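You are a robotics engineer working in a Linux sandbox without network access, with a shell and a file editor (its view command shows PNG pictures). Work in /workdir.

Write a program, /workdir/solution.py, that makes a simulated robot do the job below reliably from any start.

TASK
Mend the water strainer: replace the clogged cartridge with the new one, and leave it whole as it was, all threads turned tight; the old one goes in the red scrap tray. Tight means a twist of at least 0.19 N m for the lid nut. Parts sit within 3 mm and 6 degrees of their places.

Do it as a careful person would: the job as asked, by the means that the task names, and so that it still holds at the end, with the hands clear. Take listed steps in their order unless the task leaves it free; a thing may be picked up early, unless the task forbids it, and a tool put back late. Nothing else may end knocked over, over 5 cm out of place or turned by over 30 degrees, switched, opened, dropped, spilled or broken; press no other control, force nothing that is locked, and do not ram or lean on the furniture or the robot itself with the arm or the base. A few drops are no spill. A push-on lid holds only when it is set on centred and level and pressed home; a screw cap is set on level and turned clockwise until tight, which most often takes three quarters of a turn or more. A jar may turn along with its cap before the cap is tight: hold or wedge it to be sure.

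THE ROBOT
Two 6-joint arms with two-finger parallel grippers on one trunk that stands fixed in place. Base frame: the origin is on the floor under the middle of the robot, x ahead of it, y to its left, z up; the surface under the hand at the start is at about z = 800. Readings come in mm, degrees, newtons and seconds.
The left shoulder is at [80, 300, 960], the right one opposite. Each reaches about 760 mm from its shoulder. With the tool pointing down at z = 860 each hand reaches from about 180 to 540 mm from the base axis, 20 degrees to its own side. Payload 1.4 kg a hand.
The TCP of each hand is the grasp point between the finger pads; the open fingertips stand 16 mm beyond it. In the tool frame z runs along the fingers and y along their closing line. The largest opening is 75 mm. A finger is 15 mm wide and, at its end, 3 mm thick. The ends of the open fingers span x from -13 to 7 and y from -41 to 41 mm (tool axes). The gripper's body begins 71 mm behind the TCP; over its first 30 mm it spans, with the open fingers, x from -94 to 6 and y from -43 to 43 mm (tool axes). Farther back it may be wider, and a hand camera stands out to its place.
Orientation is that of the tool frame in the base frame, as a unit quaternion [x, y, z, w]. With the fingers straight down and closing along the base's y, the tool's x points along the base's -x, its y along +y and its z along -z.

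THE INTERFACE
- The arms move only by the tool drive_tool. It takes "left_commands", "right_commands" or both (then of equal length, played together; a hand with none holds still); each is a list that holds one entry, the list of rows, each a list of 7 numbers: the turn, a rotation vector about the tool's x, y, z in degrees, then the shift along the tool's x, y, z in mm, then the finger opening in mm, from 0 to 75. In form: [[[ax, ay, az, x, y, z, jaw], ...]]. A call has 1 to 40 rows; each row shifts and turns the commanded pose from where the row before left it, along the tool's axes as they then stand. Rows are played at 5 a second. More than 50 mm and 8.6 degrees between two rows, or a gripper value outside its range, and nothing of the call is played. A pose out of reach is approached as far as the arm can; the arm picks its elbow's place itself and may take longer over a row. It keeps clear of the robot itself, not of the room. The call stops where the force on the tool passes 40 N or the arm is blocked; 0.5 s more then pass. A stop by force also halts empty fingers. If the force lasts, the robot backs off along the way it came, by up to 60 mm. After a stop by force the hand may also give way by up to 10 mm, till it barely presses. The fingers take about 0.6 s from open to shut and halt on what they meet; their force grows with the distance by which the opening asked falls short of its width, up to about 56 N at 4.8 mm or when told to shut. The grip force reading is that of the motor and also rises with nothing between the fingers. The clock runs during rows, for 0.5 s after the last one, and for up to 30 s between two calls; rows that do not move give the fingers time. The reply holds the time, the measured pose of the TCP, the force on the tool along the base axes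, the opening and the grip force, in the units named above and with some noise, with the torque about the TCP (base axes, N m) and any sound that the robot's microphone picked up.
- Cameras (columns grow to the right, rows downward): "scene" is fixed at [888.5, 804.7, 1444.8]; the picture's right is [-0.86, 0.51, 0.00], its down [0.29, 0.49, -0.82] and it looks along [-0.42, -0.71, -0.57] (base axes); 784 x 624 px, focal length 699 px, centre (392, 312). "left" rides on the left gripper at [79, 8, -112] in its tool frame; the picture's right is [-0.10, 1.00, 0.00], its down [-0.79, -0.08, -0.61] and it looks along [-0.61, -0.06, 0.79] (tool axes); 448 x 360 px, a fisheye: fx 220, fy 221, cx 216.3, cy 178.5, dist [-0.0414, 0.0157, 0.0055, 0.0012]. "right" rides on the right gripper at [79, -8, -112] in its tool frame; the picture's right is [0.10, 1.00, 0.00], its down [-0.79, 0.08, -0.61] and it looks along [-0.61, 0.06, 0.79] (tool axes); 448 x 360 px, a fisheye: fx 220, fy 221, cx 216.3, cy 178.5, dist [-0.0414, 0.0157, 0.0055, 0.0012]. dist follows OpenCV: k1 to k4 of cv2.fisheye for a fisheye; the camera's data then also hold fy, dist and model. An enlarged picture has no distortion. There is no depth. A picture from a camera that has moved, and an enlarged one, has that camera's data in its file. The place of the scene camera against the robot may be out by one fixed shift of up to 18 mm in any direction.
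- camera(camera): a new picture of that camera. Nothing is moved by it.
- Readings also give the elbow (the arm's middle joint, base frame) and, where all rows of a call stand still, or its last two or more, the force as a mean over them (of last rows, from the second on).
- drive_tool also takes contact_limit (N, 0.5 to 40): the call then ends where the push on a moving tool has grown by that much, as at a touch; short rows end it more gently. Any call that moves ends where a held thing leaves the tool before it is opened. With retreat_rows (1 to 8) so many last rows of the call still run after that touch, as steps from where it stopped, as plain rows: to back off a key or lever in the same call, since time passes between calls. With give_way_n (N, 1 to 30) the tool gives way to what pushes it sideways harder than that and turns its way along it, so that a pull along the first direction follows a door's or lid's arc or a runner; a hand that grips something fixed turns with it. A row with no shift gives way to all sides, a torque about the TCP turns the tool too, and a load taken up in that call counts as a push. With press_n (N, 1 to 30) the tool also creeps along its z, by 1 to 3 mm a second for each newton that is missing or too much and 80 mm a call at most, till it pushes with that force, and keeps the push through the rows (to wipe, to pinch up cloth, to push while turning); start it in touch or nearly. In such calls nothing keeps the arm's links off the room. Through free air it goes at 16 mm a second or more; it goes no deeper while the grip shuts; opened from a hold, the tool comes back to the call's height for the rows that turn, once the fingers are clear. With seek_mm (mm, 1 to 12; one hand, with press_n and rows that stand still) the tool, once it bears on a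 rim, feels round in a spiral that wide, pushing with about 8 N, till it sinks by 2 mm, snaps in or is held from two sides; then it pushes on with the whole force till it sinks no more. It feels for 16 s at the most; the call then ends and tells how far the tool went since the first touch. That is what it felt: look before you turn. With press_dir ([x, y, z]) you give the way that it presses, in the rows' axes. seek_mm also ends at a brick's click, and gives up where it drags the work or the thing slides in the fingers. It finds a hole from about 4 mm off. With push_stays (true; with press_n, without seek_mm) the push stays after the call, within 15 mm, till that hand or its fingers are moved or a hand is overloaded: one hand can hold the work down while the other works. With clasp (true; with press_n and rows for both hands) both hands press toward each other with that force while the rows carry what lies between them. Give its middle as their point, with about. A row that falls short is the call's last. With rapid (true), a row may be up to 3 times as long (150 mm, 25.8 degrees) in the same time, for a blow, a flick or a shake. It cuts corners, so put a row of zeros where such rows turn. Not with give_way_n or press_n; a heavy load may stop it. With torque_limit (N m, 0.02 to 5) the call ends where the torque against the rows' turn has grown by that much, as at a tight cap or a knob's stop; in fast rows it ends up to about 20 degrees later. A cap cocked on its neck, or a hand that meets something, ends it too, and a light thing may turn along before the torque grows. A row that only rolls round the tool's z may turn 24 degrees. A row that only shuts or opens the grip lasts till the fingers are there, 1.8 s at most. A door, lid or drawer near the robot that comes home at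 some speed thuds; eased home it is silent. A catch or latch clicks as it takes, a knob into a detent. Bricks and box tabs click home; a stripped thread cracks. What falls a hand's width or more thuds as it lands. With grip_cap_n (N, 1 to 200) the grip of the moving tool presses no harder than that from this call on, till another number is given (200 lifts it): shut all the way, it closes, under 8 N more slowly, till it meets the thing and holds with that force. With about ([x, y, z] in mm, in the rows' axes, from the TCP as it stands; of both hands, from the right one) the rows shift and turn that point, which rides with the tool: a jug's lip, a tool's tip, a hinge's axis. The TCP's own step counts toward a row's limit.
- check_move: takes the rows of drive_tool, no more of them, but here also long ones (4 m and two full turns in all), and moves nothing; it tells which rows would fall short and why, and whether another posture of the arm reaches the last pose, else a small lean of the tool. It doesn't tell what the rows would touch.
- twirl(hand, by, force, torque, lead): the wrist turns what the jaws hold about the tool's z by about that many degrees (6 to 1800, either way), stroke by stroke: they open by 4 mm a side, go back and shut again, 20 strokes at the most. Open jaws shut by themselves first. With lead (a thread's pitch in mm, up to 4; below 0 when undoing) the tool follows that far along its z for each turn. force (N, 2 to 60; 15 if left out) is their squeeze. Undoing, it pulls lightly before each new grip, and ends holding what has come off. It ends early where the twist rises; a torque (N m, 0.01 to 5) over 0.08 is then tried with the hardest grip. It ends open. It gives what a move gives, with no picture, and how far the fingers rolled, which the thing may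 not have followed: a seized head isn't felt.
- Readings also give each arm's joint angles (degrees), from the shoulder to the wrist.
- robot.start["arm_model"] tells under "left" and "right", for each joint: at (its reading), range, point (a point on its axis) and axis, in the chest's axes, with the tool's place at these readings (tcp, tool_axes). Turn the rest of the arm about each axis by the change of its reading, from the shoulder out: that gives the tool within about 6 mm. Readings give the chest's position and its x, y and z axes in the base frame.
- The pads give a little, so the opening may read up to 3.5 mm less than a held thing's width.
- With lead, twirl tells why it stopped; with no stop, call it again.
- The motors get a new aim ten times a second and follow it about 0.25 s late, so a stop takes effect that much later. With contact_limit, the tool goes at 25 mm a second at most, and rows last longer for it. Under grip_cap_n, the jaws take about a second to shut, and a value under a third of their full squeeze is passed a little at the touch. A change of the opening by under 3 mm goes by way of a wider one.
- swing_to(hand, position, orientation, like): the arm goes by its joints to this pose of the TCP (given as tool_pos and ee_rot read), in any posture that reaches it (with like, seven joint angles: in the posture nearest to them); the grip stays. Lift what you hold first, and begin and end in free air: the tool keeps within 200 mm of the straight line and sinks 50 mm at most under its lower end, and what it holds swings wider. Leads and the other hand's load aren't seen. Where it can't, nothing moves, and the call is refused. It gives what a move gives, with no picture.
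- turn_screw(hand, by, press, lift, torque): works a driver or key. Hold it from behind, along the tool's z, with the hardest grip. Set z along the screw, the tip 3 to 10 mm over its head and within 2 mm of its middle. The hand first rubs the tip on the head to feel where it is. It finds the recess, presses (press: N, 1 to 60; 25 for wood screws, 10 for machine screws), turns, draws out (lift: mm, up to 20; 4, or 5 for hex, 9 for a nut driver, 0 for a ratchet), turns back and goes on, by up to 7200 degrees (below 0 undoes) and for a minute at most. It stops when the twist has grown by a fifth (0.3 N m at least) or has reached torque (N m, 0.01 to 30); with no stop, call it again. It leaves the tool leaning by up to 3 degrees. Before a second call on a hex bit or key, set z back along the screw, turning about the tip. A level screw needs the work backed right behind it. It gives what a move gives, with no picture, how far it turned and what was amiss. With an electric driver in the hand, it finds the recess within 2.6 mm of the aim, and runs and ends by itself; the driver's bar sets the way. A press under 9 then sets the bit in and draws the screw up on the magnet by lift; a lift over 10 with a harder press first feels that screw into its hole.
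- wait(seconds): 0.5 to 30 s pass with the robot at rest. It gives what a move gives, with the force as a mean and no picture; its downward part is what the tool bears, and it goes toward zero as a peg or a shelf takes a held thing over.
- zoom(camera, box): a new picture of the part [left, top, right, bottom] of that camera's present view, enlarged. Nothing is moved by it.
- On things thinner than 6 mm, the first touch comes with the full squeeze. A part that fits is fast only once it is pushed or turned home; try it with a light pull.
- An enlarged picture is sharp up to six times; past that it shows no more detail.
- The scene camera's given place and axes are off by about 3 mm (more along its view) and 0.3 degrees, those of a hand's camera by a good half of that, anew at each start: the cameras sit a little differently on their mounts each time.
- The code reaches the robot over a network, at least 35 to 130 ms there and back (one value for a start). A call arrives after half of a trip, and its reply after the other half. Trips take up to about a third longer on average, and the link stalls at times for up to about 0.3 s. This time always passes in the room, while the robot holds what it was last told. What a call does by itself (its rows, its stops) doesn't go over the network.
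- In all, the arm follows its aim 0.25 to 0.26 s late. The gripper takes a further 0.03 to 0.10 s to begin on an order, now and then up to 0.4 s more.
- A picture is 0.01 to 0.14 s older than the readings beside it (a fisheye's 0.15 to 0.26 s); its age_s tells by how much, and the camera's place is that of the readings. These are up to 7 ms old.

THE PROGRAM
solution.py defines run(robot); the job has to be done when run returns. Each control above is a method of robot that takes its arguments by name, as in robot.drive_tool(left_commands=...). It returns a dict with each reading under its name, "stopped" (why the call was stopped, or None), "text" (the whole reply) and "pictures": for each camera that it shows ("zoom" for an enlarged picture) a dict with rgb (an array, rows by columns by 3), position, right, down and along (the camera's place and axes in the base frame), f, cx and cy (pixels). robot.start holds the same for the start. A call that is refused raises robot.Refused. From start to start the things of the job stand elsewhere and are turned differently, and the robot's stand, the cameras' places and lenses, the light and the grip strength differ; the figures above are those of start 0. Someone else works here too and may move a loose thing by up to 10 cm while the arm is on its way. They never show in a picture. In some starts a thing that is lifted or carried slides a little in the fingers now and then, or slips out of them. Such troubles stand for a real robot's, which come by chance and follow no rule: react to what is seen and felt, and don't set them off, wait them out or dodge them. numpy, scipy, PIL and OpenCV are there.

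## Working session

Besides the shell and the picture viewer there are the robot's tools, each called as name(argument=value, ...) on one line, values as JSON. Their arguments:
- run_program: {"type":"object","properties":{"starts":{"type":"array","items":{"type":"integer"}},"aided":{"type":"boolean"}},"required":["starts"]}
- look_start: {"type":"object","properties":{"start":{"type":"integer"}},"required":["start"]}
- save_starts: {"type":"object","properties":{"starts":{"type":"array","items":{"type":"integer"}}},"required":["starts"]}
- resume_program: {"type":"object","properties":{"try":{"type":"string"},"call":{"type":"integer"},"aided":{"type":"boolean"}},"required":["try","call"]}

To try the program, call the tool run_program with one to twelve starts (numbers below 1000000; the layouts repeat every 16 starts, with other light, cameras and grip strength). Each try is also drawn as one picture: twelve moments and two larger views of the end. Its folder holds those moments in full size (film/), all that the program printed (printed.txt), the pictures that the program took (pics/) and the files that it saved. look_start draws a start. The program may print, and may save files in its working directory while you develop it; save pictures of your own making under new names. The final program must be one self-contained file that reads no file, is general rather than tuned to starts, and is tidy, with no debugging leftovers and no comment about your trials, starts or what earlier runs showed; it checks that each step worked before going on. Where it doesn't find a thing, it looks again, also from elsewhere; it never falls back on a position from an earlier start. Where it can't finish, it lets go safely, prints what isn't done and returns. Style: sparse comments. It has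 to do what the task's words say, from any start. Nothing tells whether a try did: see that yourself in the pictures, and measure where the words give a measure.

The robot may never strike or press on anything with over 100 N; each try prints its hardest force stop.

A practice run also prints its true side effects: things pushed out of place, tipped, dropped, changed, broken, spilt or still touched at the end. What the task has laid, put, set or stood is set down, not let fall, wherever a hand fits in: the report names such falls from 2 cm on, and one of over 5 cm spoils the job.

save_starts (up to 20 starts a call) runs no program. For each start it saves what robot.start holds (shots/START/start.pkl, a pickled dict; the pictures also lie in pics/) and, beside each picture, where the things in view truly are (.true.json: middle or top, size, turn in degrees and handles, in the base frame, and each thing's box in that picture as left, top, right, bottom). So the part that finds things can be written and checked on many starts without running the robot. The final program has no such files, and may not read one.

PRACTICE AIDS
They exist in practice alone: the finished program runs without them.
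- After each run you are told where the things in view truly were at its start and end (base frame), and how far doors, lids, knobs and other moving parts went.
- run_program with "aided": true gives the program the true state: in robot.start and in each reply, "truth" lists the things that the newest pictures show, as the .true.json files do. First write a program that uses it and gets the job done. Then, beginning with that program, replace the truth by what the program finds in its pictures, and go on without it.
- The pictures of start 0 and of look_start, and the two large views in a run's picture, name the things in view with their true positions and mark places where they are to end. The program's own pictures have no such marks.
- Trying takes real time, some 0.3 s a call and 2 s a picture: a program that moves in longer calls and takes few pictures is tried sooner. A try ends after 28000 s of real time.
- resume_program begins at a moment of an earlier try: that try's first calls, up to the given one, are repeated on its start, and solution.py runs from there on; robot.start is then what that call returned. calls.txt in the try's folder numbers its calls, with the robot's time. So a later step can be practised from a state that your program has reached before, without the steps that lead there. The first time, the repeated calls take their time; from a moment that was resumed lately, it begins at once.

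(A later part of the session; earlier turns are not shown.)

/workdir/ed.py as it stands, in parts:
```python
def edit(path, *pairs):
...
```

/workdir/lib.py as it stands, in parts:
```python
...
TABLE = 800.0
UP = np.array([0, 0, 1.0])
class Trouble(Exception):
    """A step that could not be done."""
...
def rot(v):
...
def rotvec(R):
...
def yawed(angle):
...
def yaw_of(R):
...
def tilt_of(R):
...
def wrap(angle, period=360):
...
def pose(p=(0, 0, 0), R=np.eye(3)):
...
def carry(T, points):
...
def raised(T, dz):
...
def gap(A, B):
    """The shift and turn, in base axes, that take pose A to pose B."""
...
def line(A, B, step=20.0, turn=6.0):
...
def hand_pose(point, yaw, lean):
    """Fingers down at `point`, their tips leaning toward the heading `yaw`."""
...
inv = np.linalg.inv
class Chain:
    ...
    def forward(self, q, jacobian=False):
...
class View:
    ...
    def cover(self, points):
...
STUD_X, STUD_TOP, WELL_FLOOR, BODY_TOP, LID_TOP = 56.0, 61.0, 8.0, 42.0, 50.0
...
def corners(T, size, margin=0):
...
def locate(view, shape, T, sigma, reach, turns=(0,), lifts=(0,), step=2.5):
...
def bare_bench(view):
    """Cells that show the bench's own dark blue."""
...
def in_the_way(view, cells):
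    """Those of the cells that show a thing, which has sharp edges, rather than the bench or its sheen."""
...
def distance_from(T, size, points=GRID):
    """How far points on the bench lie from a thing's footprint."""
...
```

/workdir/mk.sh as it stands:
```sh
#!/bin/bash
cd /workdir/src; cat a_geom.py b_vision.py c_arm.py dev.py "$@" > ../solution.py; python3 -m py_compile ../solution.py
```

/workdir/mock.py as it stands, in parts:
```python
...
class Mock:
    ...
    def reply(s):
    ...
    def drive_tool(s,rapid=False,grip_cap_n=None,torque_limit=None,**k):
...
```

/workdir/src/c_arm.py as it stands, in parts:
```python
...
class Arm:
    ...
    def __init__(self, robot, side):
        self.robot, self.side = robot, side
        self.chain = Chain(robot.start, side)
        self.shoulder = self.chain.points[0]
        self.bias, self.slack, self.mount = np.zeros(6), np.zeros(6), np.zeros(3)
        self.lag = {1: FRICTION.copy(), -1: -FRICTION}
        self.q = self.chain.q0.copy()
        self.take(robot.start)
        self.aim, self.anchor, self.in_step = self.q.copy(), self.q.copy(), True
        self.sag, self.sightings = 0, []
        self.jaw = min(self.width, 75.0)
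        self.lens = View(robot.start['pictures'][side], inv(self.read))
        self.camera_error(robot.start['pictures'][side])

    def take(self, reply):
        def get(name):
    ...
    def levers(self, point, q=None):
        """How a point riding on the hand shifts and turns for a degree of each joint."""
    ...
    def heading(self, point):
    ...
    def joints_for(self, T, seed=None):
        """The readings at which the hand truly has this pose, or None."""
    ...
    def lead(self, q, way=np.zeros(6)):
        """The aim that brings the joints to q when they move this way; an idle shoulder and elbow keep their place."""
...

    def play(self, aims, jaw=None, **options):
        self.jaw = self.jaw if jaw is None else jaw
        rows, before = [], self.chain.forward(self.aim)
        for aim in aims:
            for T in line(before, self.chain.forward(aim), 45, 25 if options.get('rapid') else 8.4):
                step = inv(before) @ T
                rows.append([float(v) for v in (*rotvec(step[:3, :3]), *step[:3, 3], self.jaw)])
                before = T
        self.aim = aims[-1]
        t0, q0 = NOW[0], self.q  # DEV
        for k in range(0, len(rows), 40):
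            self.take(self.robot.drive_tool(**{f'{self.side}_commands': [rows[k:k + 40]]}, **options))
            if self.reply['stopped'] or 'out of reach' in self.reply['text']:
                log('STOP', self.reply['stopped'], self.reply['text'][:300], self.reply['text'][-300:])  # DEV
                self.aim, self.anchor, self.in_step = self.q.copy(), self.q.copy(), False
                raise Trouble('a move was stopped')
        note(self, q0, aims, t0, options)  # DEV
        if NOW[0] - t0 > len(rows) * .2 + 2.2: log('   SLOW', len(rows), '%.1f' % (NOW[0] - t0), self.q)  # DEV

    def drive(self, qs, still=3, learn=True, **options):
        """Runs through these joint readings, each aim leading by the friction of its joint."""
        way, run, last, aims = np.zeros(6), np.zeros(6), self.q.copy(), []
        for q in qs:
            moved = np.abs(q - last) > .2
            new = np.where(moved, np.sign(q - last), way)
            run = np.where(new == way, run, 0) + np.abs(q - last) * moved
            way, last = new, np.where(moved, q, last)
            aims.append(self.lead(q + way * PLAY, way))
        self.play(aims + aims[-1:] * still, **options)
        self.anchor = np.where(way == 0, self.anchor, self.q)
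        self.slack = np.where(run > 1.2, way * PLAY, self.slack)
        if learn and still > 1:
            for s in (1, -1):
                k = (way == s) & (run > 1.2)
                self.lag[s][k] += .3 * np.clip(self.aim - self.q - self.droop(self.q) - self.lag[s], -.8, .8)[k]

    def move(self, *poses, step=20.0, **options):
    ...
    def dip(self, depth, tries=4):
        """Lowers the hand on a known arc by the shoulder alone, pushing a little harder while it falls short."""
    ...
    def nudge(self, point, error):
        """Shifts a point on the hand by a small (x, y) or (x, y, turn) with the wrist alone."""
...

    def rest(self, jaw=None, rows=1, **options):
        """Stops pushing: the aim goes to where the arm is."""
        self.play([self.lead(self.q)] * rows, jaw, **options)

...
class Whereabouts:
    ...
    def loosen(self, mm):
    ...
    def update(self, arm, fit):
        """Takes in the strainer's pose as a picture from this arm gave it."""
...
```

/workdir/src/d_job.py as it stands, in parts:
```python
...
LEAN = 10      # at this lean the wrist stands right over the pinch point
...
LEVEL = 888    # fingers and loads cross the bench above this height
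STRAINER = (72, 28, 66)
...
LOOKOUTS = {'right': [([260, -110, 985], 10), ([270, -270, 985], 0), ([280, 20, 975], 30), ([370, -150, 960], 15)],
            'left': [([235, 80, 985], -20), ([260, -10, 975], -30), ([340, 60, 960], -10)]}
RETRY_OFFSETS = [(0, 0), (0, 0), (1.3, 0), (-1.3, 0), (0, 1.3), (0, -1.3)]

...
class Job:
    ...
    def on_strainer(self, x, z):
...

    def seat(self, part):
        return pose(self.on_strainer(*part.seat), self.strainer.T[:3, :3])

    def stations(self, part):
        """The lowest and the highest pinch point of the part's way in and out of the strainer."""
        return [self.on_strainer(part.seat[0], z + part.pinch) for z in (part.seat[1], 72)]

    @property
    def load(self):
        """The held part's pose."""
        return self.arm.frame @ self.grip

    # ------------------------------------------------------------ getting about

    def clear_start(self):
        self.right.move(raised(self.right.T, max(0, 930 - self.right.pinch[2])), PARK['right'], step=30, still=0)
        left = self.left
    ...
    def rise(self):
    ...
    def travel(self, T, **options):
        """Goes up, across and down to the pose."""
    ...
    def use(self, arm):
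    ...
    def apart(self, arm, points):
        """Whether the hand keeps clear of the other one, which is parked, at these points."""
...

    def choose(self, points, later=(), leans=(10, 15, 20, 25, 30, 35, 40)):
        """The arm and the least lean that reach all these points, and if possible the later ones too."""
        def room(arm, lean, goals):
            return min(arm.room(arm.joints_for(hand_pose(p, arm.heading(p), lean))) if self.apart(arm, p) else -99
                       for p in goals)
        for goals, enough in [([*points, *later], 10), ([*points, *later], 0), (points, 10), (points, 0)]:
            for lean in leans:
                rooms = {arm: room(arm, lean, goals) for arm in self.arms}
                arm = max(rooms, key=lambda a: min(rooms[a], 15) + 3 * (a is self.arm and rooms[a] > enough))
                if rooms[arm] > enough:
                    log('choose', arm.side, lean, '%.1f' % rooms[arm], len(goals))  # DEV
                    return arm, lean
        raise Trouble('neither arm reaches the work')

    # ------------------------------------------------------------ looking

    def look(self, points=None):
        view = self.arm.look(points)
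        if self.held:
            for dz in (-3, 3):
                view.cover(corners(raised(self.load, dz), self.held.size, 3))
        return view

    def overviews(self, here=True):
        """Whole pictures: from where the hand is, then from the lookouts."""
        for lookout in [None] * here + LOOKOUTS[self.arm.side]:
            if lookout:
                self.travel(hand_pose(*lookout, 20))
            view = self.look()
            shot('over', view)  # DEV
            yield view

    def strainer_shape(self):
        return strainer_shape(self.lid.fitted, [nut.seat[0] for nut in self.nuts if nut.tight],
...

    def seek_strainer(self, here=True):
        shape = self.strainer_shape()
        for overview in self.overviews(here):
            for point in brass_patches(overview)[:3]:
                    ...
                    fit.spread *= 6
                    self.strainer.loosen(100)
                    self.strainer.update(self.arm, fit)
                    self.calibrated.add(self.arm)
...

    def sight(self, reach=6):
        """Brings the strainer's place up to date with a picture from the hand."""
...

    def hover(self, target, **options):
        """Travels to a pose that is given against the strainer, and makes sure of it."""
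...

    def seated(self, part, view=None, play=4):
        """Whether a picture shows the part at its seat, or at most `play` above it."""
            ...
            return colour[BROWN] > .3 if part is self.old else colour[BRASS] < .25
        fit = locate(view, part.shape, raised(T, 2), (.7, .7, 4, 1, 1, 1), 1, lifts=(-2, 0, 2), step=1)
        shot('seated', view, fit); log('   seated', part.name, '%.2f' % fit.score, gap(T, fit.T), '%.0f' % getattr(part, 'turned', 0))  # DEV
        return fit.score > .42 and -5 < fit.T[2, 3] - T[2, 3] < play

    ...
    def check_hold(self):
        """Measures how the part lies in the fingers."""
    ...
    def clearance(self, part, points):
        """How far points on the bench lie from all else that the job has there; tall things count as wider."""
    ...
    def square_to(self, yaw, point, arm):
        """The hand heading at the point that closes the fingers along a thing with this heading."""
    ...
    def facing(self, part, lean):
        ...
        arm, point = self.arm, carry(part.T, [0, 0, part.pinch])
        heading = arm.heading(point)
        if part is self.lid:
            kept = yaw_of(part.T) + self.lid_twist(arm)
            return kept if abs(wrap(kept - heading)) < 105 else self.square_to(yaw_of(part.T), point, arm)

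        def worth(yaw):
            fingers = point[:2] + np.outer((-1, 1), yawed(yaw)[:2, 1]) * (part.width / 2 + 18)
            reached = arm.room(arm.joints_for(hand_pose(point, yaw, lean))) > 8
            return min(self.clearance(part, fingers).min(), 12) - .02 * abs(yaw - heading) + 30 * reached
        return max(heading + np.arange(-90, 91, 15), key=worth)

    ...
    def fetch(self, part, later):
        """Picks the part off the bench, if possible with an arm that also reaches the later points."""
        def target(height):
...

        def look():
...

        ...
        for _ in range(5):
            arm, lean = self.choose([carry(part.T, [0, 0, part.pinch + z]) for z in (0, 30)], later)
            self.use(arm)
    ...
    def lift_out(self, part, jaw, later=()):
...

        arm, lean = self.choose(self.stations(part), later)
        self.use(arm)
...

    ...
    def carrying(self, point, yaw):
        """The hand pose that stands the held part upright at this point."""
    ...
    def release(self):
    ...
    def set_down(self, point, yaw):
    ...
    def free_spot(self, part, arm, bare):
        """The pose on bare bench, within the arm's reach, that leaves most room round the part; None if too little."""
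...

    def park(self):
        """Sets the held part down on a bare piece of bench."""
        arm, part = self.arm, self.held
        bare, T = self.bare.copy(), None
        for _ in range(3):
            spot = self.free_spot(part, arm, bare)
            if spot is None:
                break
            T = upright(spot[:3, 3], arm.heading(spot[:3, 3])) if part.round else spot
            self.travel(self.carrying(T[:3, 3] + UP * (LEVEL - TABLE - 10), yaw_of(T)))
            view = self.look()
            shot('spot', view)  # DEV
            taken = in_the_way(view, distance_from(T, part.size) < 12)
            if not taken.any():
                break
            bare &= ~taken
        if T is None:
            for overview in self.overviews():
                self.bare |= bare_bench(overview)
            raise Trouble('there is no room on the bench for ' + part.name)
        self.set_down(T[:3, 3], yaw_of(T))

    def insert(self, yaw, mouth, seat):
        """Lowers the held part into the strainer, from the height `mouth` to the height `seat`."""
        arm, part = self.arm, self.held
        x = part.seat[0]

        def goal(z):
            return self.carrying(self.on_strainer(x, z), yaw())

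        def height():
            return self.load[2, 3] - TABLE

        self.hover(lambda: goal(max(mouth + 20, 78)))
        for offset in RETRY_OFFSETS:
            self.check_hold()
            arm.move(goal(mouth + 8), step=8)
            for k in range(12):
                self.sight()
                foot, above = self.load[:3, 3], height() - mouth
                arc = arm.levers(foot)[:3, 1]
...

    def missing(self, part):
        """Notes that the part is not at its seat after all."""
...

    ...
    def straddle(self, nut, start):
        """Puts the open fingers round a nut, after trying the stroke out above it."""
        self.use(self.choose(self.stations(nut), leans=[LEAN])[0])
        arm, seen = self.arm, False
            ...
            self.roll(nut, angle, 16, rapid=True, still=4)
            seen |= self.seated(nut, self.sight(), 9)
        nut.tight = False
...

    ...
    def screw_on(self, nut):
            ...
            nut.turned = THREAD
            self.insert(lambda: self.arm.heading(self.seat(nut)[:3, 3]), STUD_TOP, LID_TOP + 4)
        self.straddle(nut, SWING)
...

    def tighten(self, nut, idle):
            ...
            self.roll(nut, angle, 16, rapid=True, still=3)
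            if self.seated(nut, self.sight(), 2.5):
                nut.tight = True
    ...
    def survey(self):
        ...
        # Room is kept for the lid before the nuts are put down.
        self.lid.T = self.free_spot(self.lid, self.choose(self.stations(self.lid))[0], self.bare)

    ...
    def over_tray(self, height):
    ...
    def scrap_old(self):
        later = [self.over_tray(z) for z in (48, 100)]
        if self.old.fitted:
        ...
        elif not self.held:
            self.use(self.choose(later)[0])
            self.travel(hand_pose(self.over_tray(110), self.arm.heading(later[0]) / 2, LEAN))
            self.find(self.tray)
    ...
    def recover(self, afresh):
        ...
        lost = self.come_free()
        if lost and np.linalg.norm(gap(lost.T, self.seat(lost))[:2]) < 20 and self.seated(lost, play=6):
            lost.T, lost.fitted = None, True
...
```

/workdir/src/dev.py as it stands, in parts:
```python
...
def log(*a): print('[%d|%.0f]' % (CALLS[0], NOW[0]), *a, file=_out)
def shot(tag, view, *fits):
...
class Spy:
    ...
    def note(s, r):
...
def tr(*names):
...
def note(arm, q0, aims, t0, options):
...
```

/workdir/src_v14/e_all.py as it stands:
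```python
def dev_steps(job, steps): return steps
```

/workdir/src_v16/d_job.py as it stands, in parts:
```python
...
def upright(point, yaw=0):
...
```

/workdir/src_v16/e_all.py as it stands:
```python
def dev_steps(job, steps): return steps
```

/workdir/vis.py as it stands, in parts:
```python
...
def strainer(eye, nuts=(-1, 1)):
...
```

```bash
cd /workdir && cp -r src src_v17 && cat ed.py && python3 - <<'E'
from ed import edit
edit('c_arm.py',
'''        self.aim, self.anchor, self.in_step = self.q.copy(), self.q.copy(), True
        self.sag''','''        self.aim, self.anchor, self.command = self.q.copy(), self.q.copy(), self.read
        self.sag''',
('    def play(self','    def drive(self'),
'''    def play(self, aims, jaw=None, **options):
        """Sends the aims as rows, which are rounded here so that the commanded pose stays known."""
        self.jaw = self.jaw if jaw is None else jaw
        rows, command = [], self.command
        for aim in aims:
            for T in line(command, self.chain.forward(aim), 45, 25 if options.get('rapid') else 8.4):
                step = inv(command) @ T
                turn, shift = rotvec(step[:3, :3]).round(2), step[:3, 3].round(1)
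                rows.append([float(v) for v in (*turn, *shift, self.jaw)])
                command = command @ pose(shift, rot(turn))
        self.aim, self.command = aims[-1], None
        t0, q0 = NOW[0], self.q  # DEV
        for k in range(0, len(rows), 40):
            self.take(self.robot.drive_tool(**{f'{self.side}_commands': [rows[k:k + 40]]}, **options))
            if self.reply['stopped'] or 'out of reach' in self.reply['text']:
                log('STOP', self.reply['stopped'], self.reply['text'][:300], self.reply['text'][-300:])  # DEV
                self.aim, self.anchor, self.command = self.q.copy(), self.q.copy(), self.read
                self.in_step = False
                raise Trouble('a move was stopped')
        self.command = command
        note(self, q0, aims, t0, options)  # DEV
        if NOW[0] - t0 > len(rows) * .2 + 2.2: log('   SLOW', len(rows), '%.1f' % (NOW[0] - t0), self.q)  # DEV

''')
E
grep -n "in_step\|command" src/c_arm.py src/d_job.py
```

```text
def edit(path, *pairs):
    s = open('/workdir/src/' + path).read()
    for old, new in zip(pairs[::2], pairs[1::2]):
        if isinstance(old, tuple):
            a = s.index(old[0]); old = s[a:s.index(old[1], a + 1)] if old[1] else s[a:]
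        assert s.count(old) == 1, (s.count(old), old)
        s = s.replace(old, new)
    open('/workdir/src/' + path, 'w').write(s)
src/c_arm.py:22:        self.aim, self.anchor, self.command = self.q.copy(), self.q.copy(), self.read
src/c_arm.py:102:        """Sends the aims as rows, which are rounded here so that the commanded pose stays known."""
src/c_arm.py:104:        rows, command = [], self.command
src/c_arm.py:106:            for T in line(command, self.chain.forward(aim), 45, 25 if options.get('rapid') else 8.4):
src/c_arm.py:107:                step = inv(command) @ T
src/c_arm.py:110:                command = command @ pose(shift, rot(turn))
src/c_arm.py:111:        self.aim, self.command = aims[-1], None
src/c_arm.py:114:            self.take(self.robot.drive_tool(**{f'{self.side}_commands': [rows[k:k + 40]]}, **options))
src/c_arm.py:117:                self.aim, self.anchor, self.command = self.q.copy(), self.q.copy(), self.read
src/c_arm.py:118:                self.in_step = False
src/c_arm.py:120:        self.command = command
src/c_arm.py:193:        """After a stop the commanded pose is unknown; a swing to the present pose sets it anew."""
src/c_arm.py:198:        self.aim, self.anchor, self.in_step = q, self.q.copy(), True
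src/d_job.py:732:            if not arm.in_step:
```

```bash
cd /workdir && python3 - <<'E'
from ed import edit
edit('c_arm.py',
'''        self.aim, self.anchor, self.command = self.q.copy(), self.q.copy(), self.read
        self.sag''','''        self.aim, self.anchor, self.command, self.in_step = self.q.copy(), self.q.copy(), self.read, True
        self.sag''',
('    def play(self','    def drive(self'),
'''    def play(self, aims, still=0, jaw=None, **options):
        """Sends the aims as rows, rounded here so that the commanded pose stays known, and then rows that stand still."""
        self.jaw = self.jaw if jaw is None else jaw
        rows, command = [], self.command
        for aim in aims:
            for T in line(command, self.chain.forward(aim), 45, 25 if options.get('rapid') else 8.4):
                step = inv(command) @ T
                turn, shift = rotvec(step[:3, :3]).round(2), step[:3, 3].round(1)
                rows.append([*turn, *shift])
                command = command @ pose(shift, rot(turn))
        rows = [[float(v) for v in (*row, self.jaw)] for row in rows + [[0] * 6] * still]
        in_step, self.in_step = self.in_step, False
        t0, q0 = NOW[0], self.q  # DEV
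        for k in range(0, len(rows), 40):
            self.take(self.robot.drive_tool(**{f'{self.side}_commands': [rows[k:k + 40]]}, **options))
            if self.reply['stopped'] or 'out of reach' in self.reply['text']:
                log('STOP', self.reply['stopped'], self.reply['text'][:300], self.reply['text'][-300:])  # DEV
                self.aim, self.anchor, self.command = self.q.copy(), self.q.copy(), self.read
                raise Trouble('a move was stopped')
        self.aim, self.command, self.in_step = aims[-1], command, in_step
        note(self, q0, aims, t0, options)  # DEV
        if NOW[0] - t0 > len(rows) * .2 + 2.2: log('   SLOW', len(rows), '%.1f' % (NOW[0] - t0), self.q)  # DEV

''',
'self.play(aims + aims[-1:] * still, **options)','self.play(aims, still, **options)',
'''    def rest(self, jaw=None, rows=1, **options):
        """Stops pushing: the aim goes to where the arm is."""
        self.play([self.lead(self.q)] * rows, jaw, **options)''',
'''    def rest(self, jaw=None, rows=1):
        """Stops pushing: the aim goes to where the arm is."""
        self.play([self.lead(self.q)], rows - 1, jaw)''',
'self.aim, self.anchor, self.in_step = q, self.q.copy(), True','self.aim, self.anchor, self.command, self.in_step = q, self.q.copy(), read, True')

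edit('d_job.py',
"RETRY_OFFSETS = [(0, 0), (0, 0), (1.3, 0), (-1.3, 0), (0, 1.3), (0, -1.3)]",
"RETRY_OFFSETS = [(.4, 0), (1, 0), (-.8, 0), (2, 0), (.4, 1.4), (.4, -1.4), (-2, 0)]    # ahead of the hand, across",
('    def stations(','    @property\n    def load'),
'''    def stations(self, part):
        """The lowest and the highest pose of the part on its way in and out of the strainer."""
        return [self.seat(part), raised(self.seat(part), 72 - part.seat[1])]

''',
('    def choose(','    # ------------------------------------------------------------ looking'),
'''    def choose(self, part, poses, later=(), leans=(10, 15, 20, 25, 30, 35, 40)):
        """The arm and the least lean that reach the part in all these poses, and if possible in the later ones too."""
        def room(arm, lean, T):
            point = carry(T, [0, 0, part.pinch])
            yaw = arm.heading(point) if part.round else self.square_to(yaw_of(T), point, arm)
            return arm.room(arm.joints_for(hand_pose(point, yaw, lean))) if self.apart(arm, point) else -99
        for goals, enough in [([*poses, *later], 10), ([*poses, *later], 5), (poses, 10), (poses, 0)]:
            for lean in leans:
                rooms = {arm: min(room(arm, lean, T) for T in goals) for arm in self.arms}
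                arm = max(rooms, key=lambda a: min(rooms[a], 15) + 3 * (a is self.arm and rooms[a] > enough))
                if rooms[arm] > enough:
                    log('choose', arm.side, lean, '%.1f' % rooms[arm], len(goals))  # DEV
                    return arm, lean
        raise Trouble('neither arm reaches the work')

''',
('    def overviews(','    def strainer_shape('),
'''    def overviews(self, here=True, glance=True):
        """Whole pictures: from where the hand is, then from the lookouts."""
        for lookout in [None] * here + LOOKOUTS[self.arm.side]:
            if lookout:
                self.travel(hand_pose(*lookout, 20))
                if glance:
                    self.glance(24)
            view = self.look()
            shot('over', view)  # DEV
            yield view

''',
'for overview in self.overviews(here):','for overview in self.overviews(here, glance=False):',
'''                    self.strainer.loosen(100)
''','',
('    def sight(','    def hover('),
'''    def glance(self, reach):
        """Brings the strainer's place up to date with a picture from the hand, and returns that if it shows it."""
        T = self.strainer.T
        view = self.look(corners(T, STRAINER, reach))
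        spread = np.array([-1, 0, 1] if reach > 10 else [0])
        fit = locate(view, self.strainer_shape(), T, (15, 15, 15, 5, 5, 5), reach, 5 * spread, 10 * spread,
                     max(2.5, reach / 10))
        shot('s', view, fit); log('   sight %.2f' % fit.score, gap(T, fit.T), self.arm.mount, self.strainer.x)  # DEV
        if fit.score > .62 and tilt_of(fit.T) < 6:
            self.strainer.update(self.arm, fit)
            return view

    def sight(self, reach=6):
        view = self.glance(reach) or self.glance(36)
        if not view:
            raise Trouble('the strainer is not where it was')
        return view

''',
'''        fit = locate(view, part.shape, raised(T, 2), (.7, .7, 4, 1, 1, 1), 1, lifts=(-2, 0, 2), step=1)
''','''        fit = locate(view, part.shape, raised(T, play / 2), (.7, .7, .7 + play, 1, 1, 1), 1,
                     lifts=(-play / 2, 0, play / 2), step=1)
''',
'return fit.score > .42 and -5 < fit.T[2, 3] - T[2, 3] < play',"return fit.score > (.42 if part.round else .52) and -5 < fit.T[2, 3] - T[2, 3] < play + 1.5",
'def seated(self, part, view=None, play=4):','def seated(self, part, view=None, play=0):',
'seen |= self.seated(nut, self.sight(), 9)','seen |= self.seated(nut, self.sight(), 6)',
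'if self.seated(nut, self.sight(), 2.5):','if self.seated(nut, self.sight(), 1.5):',
'self.seated(lost, play=6)','self.seated(lost, play=5 * lost.round)',
'''arm, lean = self.choose([carry(part.T, [0, 0, part.pinch + z]) for z in (0, 30)], later)''','''arm, lean = self.choose(part, [part.T, raised(part.T, 30)], later)''',
'if possible with an arm that also reaches the later points','if possible with an arm that also reaches its later poses',
'''            return kept if abs(wrap(kept - heading)) < 105 else self.square_to(yaw_of(part.T), point, arm)

        def worth(yaw):
            fingers = point[:2] + np.outer((-1, 1), yawed(yaw)[:2, 1]) * (part.width / 2 + 18)
            reached = arm.room(arm.joints_for(hand_pose(point, yaw, lean))) > 8
            return min(self.clearance(part, fingers).min(), 12) - .02 * abs(yaw - heading) + 30 * reached
''','''            return kept if reaches(kept) else self.square_to(yaw_of(part.T), point, arm)

        def worth(yaw):
            fingers = point[:2] + np.outer((-1, 1), yawed(yaw)[:2, 1]) * (part.width / 2 + 18)
            return min(self.clearance(part, fingers).min(), 12) - .02 * abs(yaw - heading) + 30 * reaches(yaw)
''',
'''        heading = arm.heading(point)
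        if part is self.lid:''','''        heading = arm.heading(point)

        def reaches(yaw):
            return arm.room(arm.joints_for(hand_pose(point, yaw, lean))) > 10

        if part is self.lid:''',
'arm, lean = self.choose(self.stations(part), later)','arm, lean = self.choose(part, self.stations(part), later)',
'self.use(self.choose(self.stations(nut), leans=[LEAN])[0])','self.use(self.choose(nut, self.stations(nut), leans=[LEAN])[0])',
'self.choose(self.stations(self.lid))[0]','self.choose(self.lid, self.stations(self.lid))[0]',
'later = [self.over_tray(z) for z in (48, 100)]','later = [pose(self.over_tray(z)) for z in (3, 55)]',
'''            self.use(self.choose(later)[0])
            self.travel(hand_pose(self.over_tray(110), self.arm.heading(later[0]) / 2, LEAN))''',
'''            self.use(self.choose(self.old, later)[0])
            self.travel(hand_pose(self.over_tray(110), self.arm.heading(self.over_tray(0)) / 2, LEAN))''',
('    def park(','    def missing('),
'''    def park(self):
        """Sets the held part down on a bare piece of bench."""
        arm, part = self.arm, self.held
        bare, T = self.bare.copy(), None
        for _ in range(4):
            spot = self.free_spot(part, arm, bare)
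            if spot is None or T is not None and np.linalg.norm(gap(T, spot)[:2]) < 6:
                break
            T = upright(spot[:3, 3], arm.heading(spot[:3, 3])) if part.round else spot
            self.travel(self.carrying(T[:3, 3] + UP * (LEVEL - TABLE - 10), yaw_of(T)))
            view = self.look()
            shot('spot', view)  # DEV
            bare &= ~in_the_way(view, distance_from(T, part.size) < 25)
        if T is None:
            for overview in self.overviews():
                self.bare |= bare_bench(overview)
            raise Trouble('there is no room on the bench for ' + part.name)
        self.set_down(T[:3, 3], yaw_of(T))

    def line_up(self, yaw, mouth, offset):
        """Brings the held part over its seat, just above the height `mouth`; tells whether it got there."""
        arm, part = self.arm, self.held
        for k in range(12):
            self.sight()
            foot = self.load[:3, 3]
            above, arc = foot[2] - TABLE - mouth, arm.levers(foot)[:3, 1]
            error = (self.seat(part)[:2, 3] + yawed(yaw_of(arm.T) + 180)[:2, :2] @ offset - foot[:2] +
                     arc[:2] / arc[2] * (above + 1))
            if not part.round:
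                error = np.r_[error, wrap(yaw() - yaw_of(self.load))]
            log('   servo', '%.1f' % above, error)  # DEV
            if np.linalg.norm(error) > 18:
                break
            if not 1.5 < above < 13:
                arm.dip(above - 7)
            elif np.linalg.norm(error) > .6 + .1 * k:
                arm.nudge(foot, error)
            else:
                return True
        return False

    def insert(self, yaw, mouth):
        """Lowers the held part to its seat in the strainer, which it begins to enter at the height `mouth`."""
        arm, part = self.arm, self.held
        x, seat = part.seat[0], max(part.seat[1], mouth - 7 if part in self.nuts else 0)

        def goal(z):
            return self.carrying(self.on_strainer(x, z), yaw())

        def height():
            return self.load[2, 3] - TABLE

        touch = 0
        self.hover(lambda: goal(max(mouth + 20, 78)))
        for ahead, across in RETRY_OFFSETS:
            self.check_hold()
            arm.move(goal(mouth + 8), step=8)
            if self.line_up(yaw, mouth, (ahead - .85 * touch, across)):
                arm.dip(height() - max(seat, mouth - 9), 3)
                self.sight()
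                log('dipped', '%.1f' % (height() - mouth), self.load[:3, 3] - self.on_strainer(x, 0), arm.force, tr(part.name[-3:], 'nuts'))  # DEV
                if height() > mouth - 4:
                    # The height of the touch shows how far the pictures are out along the line of sight.
                    touch = np.clip(height() - mouth, -3, 2)
                else:
                    if height() > seat + 2:
                        arm.move(goal(seat - 3), step=5)
                        self.sight()
                    log('lowered', '%.1f' % (height() - seat), self.load[:3, 3] - self.on_strainer(x, 0), arm.force)  # DEV
                    if height() > seat + 2:
                        arm.dip(height() - seat + 4, 2)
                        self.sight()
                        log('pressed', '%.1f' % (height() - seat), self.load[:3, 3] - self.on_strainer(x, 0), arm.force)  # DEV
                    if height() < seat + 3:
                        part.fitted = True
                        self.release()
                        return self.rise()
            arm.move(goal(mouth + 20), step=6)
            self.sight()
        raise Trouble(part.name + ' does not go in')

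''',
"self.insert(lambda: self.arm.heading(self.seat(nut)[:3, 3]), STUD_TOP, LID_TOP + 4)","self.insert(lambda: self.arm.heading(self.seat(nut)[:3, 3]), STUD_TOP, LID_TOP + 4)",
'''    def insert(self, yaw, mouth):
        """Lowers the held part to its seat in the strainer, which it begins to enter at the height `mouth`."""
        arm, part = self.arm, self.held
        x, seat = part.seat[0], max(part.seat[1], mouth - 7 if part in self.nuts else 0)
''','''    def insert(self, yaw, mouth, seat):
        """Lowers the held part into the strainer, from the height `mouth` to the height `seat`."""
        arm, part = self.arm, self.held
        x = part.seat[0]
''',
'''        for dz in (-3, 3):
''','''        for dz in (-3, 3):
''' ) if False else None
E
grep -n "def choose" src/d_job.py; grep -n "def play" src/c_arm.py
```

```text
130:    def choose(self, points, later=(), leans=(10, 15, 20, 25, 30, 35, 40)):
101:    def play(self, aims, still=0, jaw=None, **options):
```

```bash
cd /workdir && python3 - <<'E'
from ed import edit
edit('d_job.py',
"RETRY_OFFSETS = [(0, 0), (0, 0), (1.3, 0), (-1.3, 0), (0, 1.3), (0, -1.3)]",
"RETRY_OFFSETS = [(.4, 0), (1, 0), (-.8, 0), (2, 0), (.4, 1.4), (.4, -1.4), (-2, 0)]    # ahead of the hand, across",
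('    def stations(','    @property\n    def load'),
'''    def stations(self, part):
        """The lowest and the highest pose of the part on its way in and out of the strainer."""
        return [self.seat(part), raised(self.seat(part), 72 - part.seat[1])]

''',
('    def choose(','    # ------------------------------------------------------------ looking'),
'''    def choose(self, part, poses, later=(), leans=(10, 15, 20, 25, 30, 35, 40)):
        """The arm and the least lean that reach the part in all these poses, and if possible in the later ones too."""
        def room(arm, lean, T):
            point = carry(T, [0, 0, part.pinch])
            yaw = arm.heading(point) if part.round else self.square_to(yaw_of(T), point, arm)
            return arm.room(arm.joints_for(hand_pose(point, yaw, lean))) if self.apart(arm, point) else -99
        for goals, enough in [([*poses, *later], 10), ([*poses, *later], 5), (poses, 10), (poses, 0)]:
            for lean in leans:
                rooms = {arm: min(room(arm, lean, T) for T in goals) for arm in self.arms}
                arm = max(rooms, key=lambda a: min(rooms[a], 15) + 3 * (a is self.arm and rooms[a] > enough))
                if rooms[arm] > enough:
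                    log('choose', arm.side, lean, '%.1f' % rooms[arm], len(goals))  # DEV
                    return arm, lean
        raise Trouble('neither arm reaches the work')

''',
('    def overviews(','    def strainer_shape('),
'''    def overviews(self, here=True, glance=True):
        """Whole pictures: from where the hand is, then from the lookouts."""
        for lookout in [None] * here + LOOKOUTS[self.arm.side]:
            if lookout:
                self.travel(hand_pose(*lookout, 20))
                if glance:
                    self.glance(24)
            view = self.look()
            shot('over', view)  # DEV
            yield view

''',
'for overview in self.overviews(here):','for overview in self.overviews(here, glance=False):',
'''                    self.strainer.loosen(100)
''','',
('    def sight(','    def hover('),
'''    def glance(self, reach):
        """Brings the strainer's place up to date with a picture from the hand, and returns that if it shows it."""
        T = self.strainer.T
        view = self.look(corners(T, STRAINER, reach))
        spread = np.array([-1, 0, 1] if reach > 10 else [0])
        fit = locate(view, self.strainer_shape(), T, (15, 15, 15, 5, 5, 5), reach, 5 * spread, 10 * spread,
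                     max(2.5, reach / 10))
        shot('s', view, fit); log('   sight %.2f' % fit.score, gap(T, fit.T), self.arm.mount, self.strainer.x)  # DEV
        if fit.score > .62 and tilt_of(fit.T) < 6:
            self.strainer.update(self.arm, fit)
            return view

    def sight(self, reach=6):
        view = self.glance(reach) or self.glance(36)
        if not view:
            raise Trouble('the strainer is not where it was')
        return view

''',
'''        fit = locate(view, part.shape, raised(T, 2), (.7, .7, 4, 1, 1, 1), 1, lifts=(-2, 0, 2), step=1)
''','''        if part is self.lid:
            fit = locate(view, part.shape, T, [.7] * 6, 1, step=1)
        else:
            fit = locate(view, part.shape, raised(T, 2), (.7, .7, 4, 1, 1, 1), 1, lifts=(-2, 0, 2), step=1)
''',
'return fit.score > .42 and -5',"return fit.score > (.52 if part is self.lid else .42) and -5",
'''arm, lean = self.choose([carry(part.T, [0, 0, part.pinch + z]) for z in (0, 30)], later)''','''arm, lean = self.choose(part, [part.T, raised(part.T, 30)], later)''',
'if possible with an arm that also reaches the later points','if possible with an arm that also reaches its later poses',
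'''            return kept if abs(wrap(kept - heading)) < 105 else self.square_to(yaw_of(part.T), point, arm)

        def worth(yaw):
            fingers = point[:2] + np.outer((-1, 1), yawed(yaw)[:2, 1]) * (part.width / 2 + 18)
            reached = arm.room(arm.joints_for(hand_pose(point, yaw, lean))) > 8
            return min(self.clearance(part, fingers).min(), 12) - .02 * abs(yaw - heading) + 30 * reached
''','''            return kept if reaches(kept) else self.square_to(yaw_of(part.T), point, arm)

        def worth(yaw):
            fingers = point[:2] + np.outer((-1, 1), yawed(yaw)[:2, 1]) * (part.width / 2 + 18)
            return min(self.clearance(part, fingers).min(), 12) - .02 * abs(yaw - heading) + 30 * reaches(yaw)
''',
'''        heading = arm.heading(point)
        if part is self.lid:''','''        heading = arm.heading(point)

        def reaches(yaw):
            return arm.room(arm.joints_for(hand_pose(point, yaw, lean))) > 10

        if part is self.lid:''',
'arm, lean = self.choose(self.stations(part), later)','arm, lean = self.choose(part, self.stations(part), later)',
'self.use(self.choose(self.stations(nut), leans=[LEAN])[0])','self.use(self.choose(nut, self.stations(nut), leans=[LEAN])[0])',
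'self.choose(self.stations(self.lid))[0]','self.choose(self.lid, self.stations(self.lid))[0]',
'later = [self.over_tray(z) for z in (48, 100)]','later = [pose(self.over_tray(z)) for z in (3, 55)]',
'''            self.use(self.choose(later)[0])
            self.travel(hand_pose(self.over_tray(110), self.arm.heading(later[0]) / 2, LEAN))''',
'''            self.use(self.choose(self.old, later)[0])
            self.travel(hand_pose(self.over_tray(110), self.arm.heading(self.over_tray(0)) / 2, LEAN))''',
('    def park(','    def missing('),
'''    def park(self):
        """Sets the held part down on a bare piece of bench."""
        arm, part = self.arm, self.held
        bare, T = self.bare.copy(), None
        for _ in range(4):
            spot = self.free_spot(part, arm, bare)
            if spot is None or T is not None and np.linalg.norm(gap(T, spot)[:2]) < 6:
                break
            T = upright(spot[:3, 3], arm.heading(spot[:3, 3])) if part.round else spot
            self.travel(self.carrying(T[:3, 3] + UP * (LEVEL - TABLE - 10), yaw_of(T)))
            view = self.look()
            shot('spot', view)  # DEV
            bare &= ~in_the_way(view, distance_from(T, part.size) < 25)
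        if T is None:
            for overview in self.overviews():
                self.bare |= bare_bench(overview)
            raise Trouble('there is no room on the bench for ' + part.name)
        self.set_down(T[:3, 3], yaw_of(T))

    def line_up(self, yaw, mouth, offset):
        """Brings the held part over its seat, just above the height `mouth`; tells whether it got there."""
        arm, part = self.arm, self.held
        for k in range(12):
            self.sight()
            foot = self.load[:3, 3]
            above, arc = foot[2] - TABLE - mouth, arm.levers(foot)[:3, 1]
            error = (self.seat(part)[:2, 3] + yawed(yaw_of(arm.T) + 180)[:2, :2] @ offset - foot[:2] +
                     arc[:2] / arc[2] * (above + 1))
            if not part.round:
                error = np.r_[error, wrap(yaw() - yaw_of(self.load))]
            log('   servo', '%.1f' % above, error)  # DEV
            if np.linalg.norm(error) > 18:
                break
            if not 1.5 < above < 13:
                arm.dip(above - 7)
            elif np.linalg.norm(error) > .6 + .1 * k:
                arm.nudge(foot, error)
            else:
                return True
        return False

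    def insert(self, yaw, mouth, seat):
        """Lowers the held part into the strainer, from the height `mouth` to the height `seat`."""
        arm, part = self.arm, self.held
        x, touch = part.seat[0], 0

        def goal(z):
            return self.carrying(self.on_strainer(x, z), yaw())

        def height():
            return self.load[2, 3] - TABLE

        self.hover(lambda: goal(max(mouth + 20, 78)))
        for ahead, across in RETRY_OFFSETS:
            self.check_hold()
            arm.move(goal(mouth + 8), step=8)
            if self.line_up(yaw, mouth, (ahead - .85 * touch, across)):
                arm.dip(height() - max(seat, mouth - 9), 3)
                self.sight()
                log('dipped', '%.1f' % (height() - mouth), self.load[:3, 3] - self.on_strainer(x, 0), arm.force, tr(part.name[-3:], 'nuts'))  # DEV
                if height() > mouth - 4:
                    # The height of the touch shows how far the pictures are out along the line of sight.
                    touch = np.clip(height() - mouth, -3, 2)
                else:
                    if height() > seat + 2:
                        arm.move(goal(seat - 3), step=5)
                        self.sight()
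                    log('lowered', '%.1f' % (height() - seat), self.load[:3, 3] - self.on_strainer(x, 0), arm.force)  # DEV
                    if height() > seat + 2:
                        arm.dip(height() - seat + 4, 2)
                        self.sight()
                        log('pressed', '%.1f' % (height() - seat), self.load[:3, 3] - self.on_strainer(x, 0), arm.force)  # DEV
                    if height() < seat + 3:
                        part.fitted = True
                        self.release()
                        return self.rise()
            arm.move(goal(mouth + 20), step=6)
            self.sight()
        raise Trouble(part.name + ' does not go in')

''',
'''            for dz in (-3, 3):
                view.cover(corners(raised(self.load, dz), self.held.size, 3))''','''            for dz in (-2, 2):
                view.cover(corners(raised(self.load, dz), self.held.size, 1.5))''')
E
./mk.sh d_job.py e_all.py && cat mock.py | head -150
```

```text
import sys, os, importlib.util, numpy as np, cv2
from tools import truth, start
N=int(sys.argv[1]); os.makedirs('/tmp/mock/%d'%N,exist_ok=True); os.chdir('/tmp/mock/%d'%N); os.system('rm -rf dbg')
spec=importlib.util.spec_from_file_location('sol',os.environ.get('SOL','/workdir/solution.py')); S=importlib.util.module_from_spec(spec); spec.loader.exec_module(S)
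from scipy.spatial.transform import Rotation
globals().update({k:v for k,v in S.__dict__.items() if not k.startswith('__') and k not in('start','truth')})
rng=np.random.default_rng(N)
if len(sys.argv)<3: S.shot=lambda *a:None
class Mock:
    class Refused(Exception): pass
    def __init__(s):
        s.start=start(N); s.t=0; tr={o['name']:o for o in truth(N)+truth((N+16)%32)}; s.tr=tr; tr.setdefault('scrap tray',dict(centre=[405,155],yaw=-90))
        def P(n,z): o=tr[n]; return pose([*o['centre'][:2],z],yawed(o['yaw']))
        s.B=P('strainer body',800); s.tray=P('scrap tray',800); s.board=P('spares board',800) if 'spares board' in tr else pose([400,-400,800])
        s.parts={'lid':raised(s.B,42),'old':raised(s.B,8),'new':P('new cartridge',800),1:s.B@pose([56,0,50]),-1:s.B@pose([-56,0,50])}
        s.thread={1:[1,0.],-1:[-1,0.]}
        s.A={}
        for side in('left','right'):
            a=Arm(s,side); a.cmd=a.read.copy(); a.bias=rng.normal(0,1,6)*[.7,.7,1,2,2,2]; a.part=None; a.cam=dict(s.start['pictures'][side]); a.cam0=a.read.copy(); a.cap=200; a.tz=0; s.A[side]=a
        s.worst=99; n=int(os.environ.get('SLIP',0)); s.slips={k:n for k in s.parts}; s.moves=dict(s.slips)
    def support(s,k,T):
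        p=carry(inv(s.B),T[:3,3])
        if k in(1,-1) and abs(abs(p[0])-56)<14 and abs(p[1])<14: return 854 if np.hypot(abs(p[0])-56,p[1])<3 else 861
        if k=='lid' and np.hypot(*p[:2])<20: return 842 if np.hypot(*p[:2])<4 else 861
        if k in('new','old') and np.hypot(*p[:2])<20: return 808 if np.hypot(*p[:2])<4 or p[2]<35 else 842
        return 804 if np.linalg.norm(T[:2,3]-s.tray[:2,3])<50 else 800
    def reply(s):
        r={'t':s.t,'stopped':None,'text':''}
        for side,a in s.A.items():
            T=a.chain.forward(a.q); r.update({side+'_tool_pos':T[:3,3],side+'_ee_rot':Rotation.from_matrix(T[:3,:3]).as_quat(),side+'_joint angles':list(np.insert(a.q,2,0)),side+'_grip_width':a.width,side+'_ft_force':[0,0,0],side+'_ft_torque':[0,0,a.tz]})
        return r
    def swing_to(s,hand,position,orientation,like=None):
        s.A[hand].cmd=pose(position,Rotation.from_quat(orientation).as_matrix()); return s.reply()
    def drive_tool(s,rapid=False,grip_cap_n=None,torque_limit=None,**k):
        (key,(rows,)),=k.items(); a=s.A[key.split('_')[0]]; assert len(rows)<=40; a.cap=grip_cap_n or a.cap; text=''
        W={'lid':(18,43.8),'old':(45,31),'new':(45,31),1:(11,23.5),-1:(11,23.5)}
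        for r in rows:
            assert 0<=r[6]<=75 and np.linalg.norm(r[3:6])<=50*(1+2*rapid) and np.linalg.norm(r[:3])<=8.6*(1+2*rapid)
            a.cmd=a.cmd@pose(r[3:6],rot(r[:3])); aim=a.chain.inverse(a.cmd,a.q); s.t+=.2
            if aim is None or (aim<a.chain.low).any() or (aim>a.chain.high).any(): print('OUT OF REACH',aim); text='out of reach'; continue
            before=a.T; q0=a.q; a.q=np.clip(a.q,aim-FRICTION*1.1,aim+FRICTION*1.1); a.tz=0
            if a.part is not None and r[6]>W[a.part][1]:
                T=s.parts[a.part]; k=a.part
                if k not in s.thread:
                    z=s.support(k,T); p=carry(inv(s.B),T[:3,3])
                    if T[2,3]-z>4: print('FALL',k,T[2,3]-z)
                    s.parts[k]=pose([*T[:2,3],z],yawed(yaw_of(T)))
                    if z==854: s.thread[k]=[np.sign(p[0]),1440.]; s.parts[k]=s.B@pose([56*np.sign(p[0]),0,54])
                    if z in(842,808): s.parts[k]=raised(s.B,z-800)
                a.part=None
            if a.part is None and r[6]==0:
                for k,T in s.parts.items():
                    if np.linalg.norm(carry(T,[0,0,W[k][0]])-a.pinch)<6.5 and not(k in('old','new') and np.linalg.norm(gap(s.parts['lid'],raised(s.B,42))[:3])<5): a.part=k; a.grip=inv(a.T)@T
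            a.width=r[6] if a.part is None else W[a.part][1]
            k=a.part
            if k in s.thread:
                th=s.thread[k]; d=wrap(yaw_of(a.T)-yaw_of(before)); lim=-10-(min(a.cap,56)/56*.6)/.02; th[1]=min(max(th[1]+d,min(lim,th[1])),1440)
                if d<=.05: a.tz=.06+max(0,-10-th[1])*.02
                s.parts[k]=s.B@pose([56*th[0],0,50+max(0,th[1])/360])
                if a.pinch[2]-(s.parts[k][2,3]+12)>4:
                    if th[1]>=1440: del s.thread[k]; a.grip=inv(before)@pose(s.parts[k][:3,3])
                    else: a.q[1:3]=q0[1:3]
                elif a.pinch[2]<s.parts[k][2,3]+9: a.q[1:3]=q0[1:3]
            elif k is not None:
                for _ in range(2):
                    T=a.T@a.grip; z=s.support(k,T)
                    if T[2,3]<z: a.q[1]+=(z-T[2,3])/a.levers(T[:3,3])[2,1]
                s.parts[k]=a.T@a.grip
            if a.part is not None and a.part not in s.thread and s.slips.get(a.part,0)>0 and rng.random()<.06:
                k=a.part; T=s.parts[k]; p=carry(inv(s.B),T[:3,3])
                if T[2,3]>830 and (abs(p[0])>150 or abs(p[1])>70) and (k=='old' or np.linalg.norm(T[:2,3]-s.tray[:2,3])>110):
                    s.slips[k]-=1; s.parts[k]=pose([*(T[:2,3]+rng.normal(0,10,2)),s.support(k,T)],yawed(yaw_of(T)+rng.normal(0,15))); a.part=None; a.width=0; print('SLIP',k,S.CALLS[0])
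                    a.cmd=a.chain.forward(a.q); r=s.reply(); r['stopped']='left the tool'; return r
            for k,T in s.parts.items():
                if s.moves.get(k,0)>0 and a.part is None and T[2,3]<803 and np.linalg.norm(T[:2,3]-a.pinch[:2])<120 and rng.random()<.02:
                    S2=shifted(T,[*rng.uniform(-70,70,2),0]); p=carry(inv(s.B),S2[:3,3]); m=60*(k=='lid')
                    if S2[0,3]>250+m and(abs(p[0])>120+m or abs(p[1])>50+m) and np.linalg.norm(S2[:2,3]-s.tray[:2,3])>100+m and all(np.linalg.norm(S2[:2,3]-O[:2,3])>40+60*('lid' in(k,j)) for j,O in s.parts.items() if j!=k):
                        s.moves[k]-=1; s.parts[k]=S2; print('MOVE',k,S.CALLS[0])
            if a.side=='left':
                H=carry(a.T,[[x,y,z] for x,y,z in[(0,41,16),(0,-41,16),(-94,70,-71),(-94,-70,-71),(6,70,-71),(6,-70,-71),(100,25,-112),(100,-25,-112),(-140,0,-230)]])
                L=s.tr.get('strainer leaflet')
                if L and s.t>12:
                    d=np.max([s.tray[1,3]+78-H[:,1],L['centre'][0]-96+np.maximum(H[:,2]-800,0)*.505-H[:,0],H[:,2]-1065],0).min(); s.worst=min(s.worst,d)
        s.t+=.6; r=s.reply(); r['text']=text; return r
    def picture(s,side,box=None):
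        a=s.A[side]; c=dict(a.cam); M=a.chain.forward(a.q)@inv(a.cam0); ax=np.array([c['right'],c['down'],c['along']])@M[:3,:3].T; c['position']=carry(M,c['position'])
        size=(360,448)
        if box is not None:
            u=(np.array([box[0]+box[2],box[1]+box[3]])/2-[c['cx'],c['cy']])/c['f']; t=np.linalg.norm(u)+1e-9
            d=np.r_[u/t*np.sin(t),np.cos(t)]@ax; r=np.cross(ax[1],d); r/=np.linalg.norm(r); ax=np.array([r,np.cross(d,r),d])
            size=(500,500); f=250/np.tan((box[2]-box[0])/2/c['f']); c=dict(position=c['position'],f=f,cx=250,cy=250)
        c['right'],c['down'],c['along']=ax; c['rgb']=np.zeros((*size,3),np.uint8)
        v=View(c,a.T@inv(a.chain.forward(a.q))); im=np.full((*size,3),(170,165,155),np.uint8)
        def poly(P,col,hull=True):
            if ((P-v.eye)@v.axes[2]).min()<5 and hull: return
            P=P[(P-v.eye)@v.axes[2]>5]
            if len(P)<3: return
            u=np.int32(np.clip(v.project(P)-.5,-2e4,2e4)*16); cv2.fillPoly(im,[cv2.convexHull(u) if hull else u],col,cv2.LINE_AA,4)
        def prism(T,sol,side,top):
            a_,b_=(carry(T,outline(sol,z,1.5)[0]) for z in sol[5:7]); poly(np.vstack([a_,b_]),side); poly(b_,top)
        for x in range(235,800,95):
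            for y in range(-700,600,100): poly(carry(pose([x+47.5,y,800]),outline((0,0,48.5,51,.1,0,0),0,20)[0]),(45,55,95),False)
        prism(s.board,(0,0,100,85,8,0,6),(90,90,90),(150,150,150)); prism(s.tray,(0,0,60,60,9,0,30),(170,30,30),(200,40,40))
        prism(s.B,BODY,(110,85,20),(210,165,45))
        def studs(z):
            for e in(1,-1): prism(s.B,disc(56*e,3,z,61),(220,220,225),(150,150,160))
        studs(42)
        def key(k): return s.parts[k][2,3]+{'old':-30,'new':-30}.get(k,0)*(s.parts[k][2,3]<842)
        for k in sorted(s.parts,key=key):
            T=s.parts[k]
            if k=='lid':
                prism(T,lid_solids(0)[0],(75,75,85),(175,175,180))
                for e in(1,-1): prism(T,disc(56*e,3.7,7.8,7.8),(30,30,30),(30,30,30))
                prism(T,lid_solids(0)[1],(110,110,115),(200,200,205))
            elif k in(1,-1):
                prism(T,knurl(0,0),(15,15,17),(70,70,72)); prism(T,disc(0,11.2,16,16),(38,38,42),(38,38,42)); prism(T,disc(0,3.2,15.06,15.06),(5,5,5),(5,5,5))
            else:
                z=max(2,842-T[2,3]) if np.linalg.norm(T[:2,3]-s.B[:2,3])<6 else 2
                prism(T,disc(0,15.7,z,49.5),*([(100,58,30),(190,125,80)] if k=='old' else[(195,190,185),(250,250,250)]))
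        c['rgb']=np.clip(im+rng.normal(0,1.5,im.shape),0,255).astype(np.uint8); s.t+=.1
        return {'t':s.t,'pictures':{'zoom' if box else side:c}}
    def camera(s,camera): return s.picture(camera)
    def zoom(s,camera,box):
        assert 0<=box[0]<box[2]<=448 and 0<=box[1]<box[3]<=360, box
        return s.picture(camera,box)
m=Mock(); S.run(m)
print(N,'t %.0f'%m.t,'calls',S.CALLS[0],'leaflet %.0f'%m.worst,m.thread,{k:np.round(carry(inv(m.B if k!='old' else m.tray),T[:3,3])).tolist() for k,T in m.parts.items()},'troubles',open('out.txt').read().count('TROUBLE'))
```

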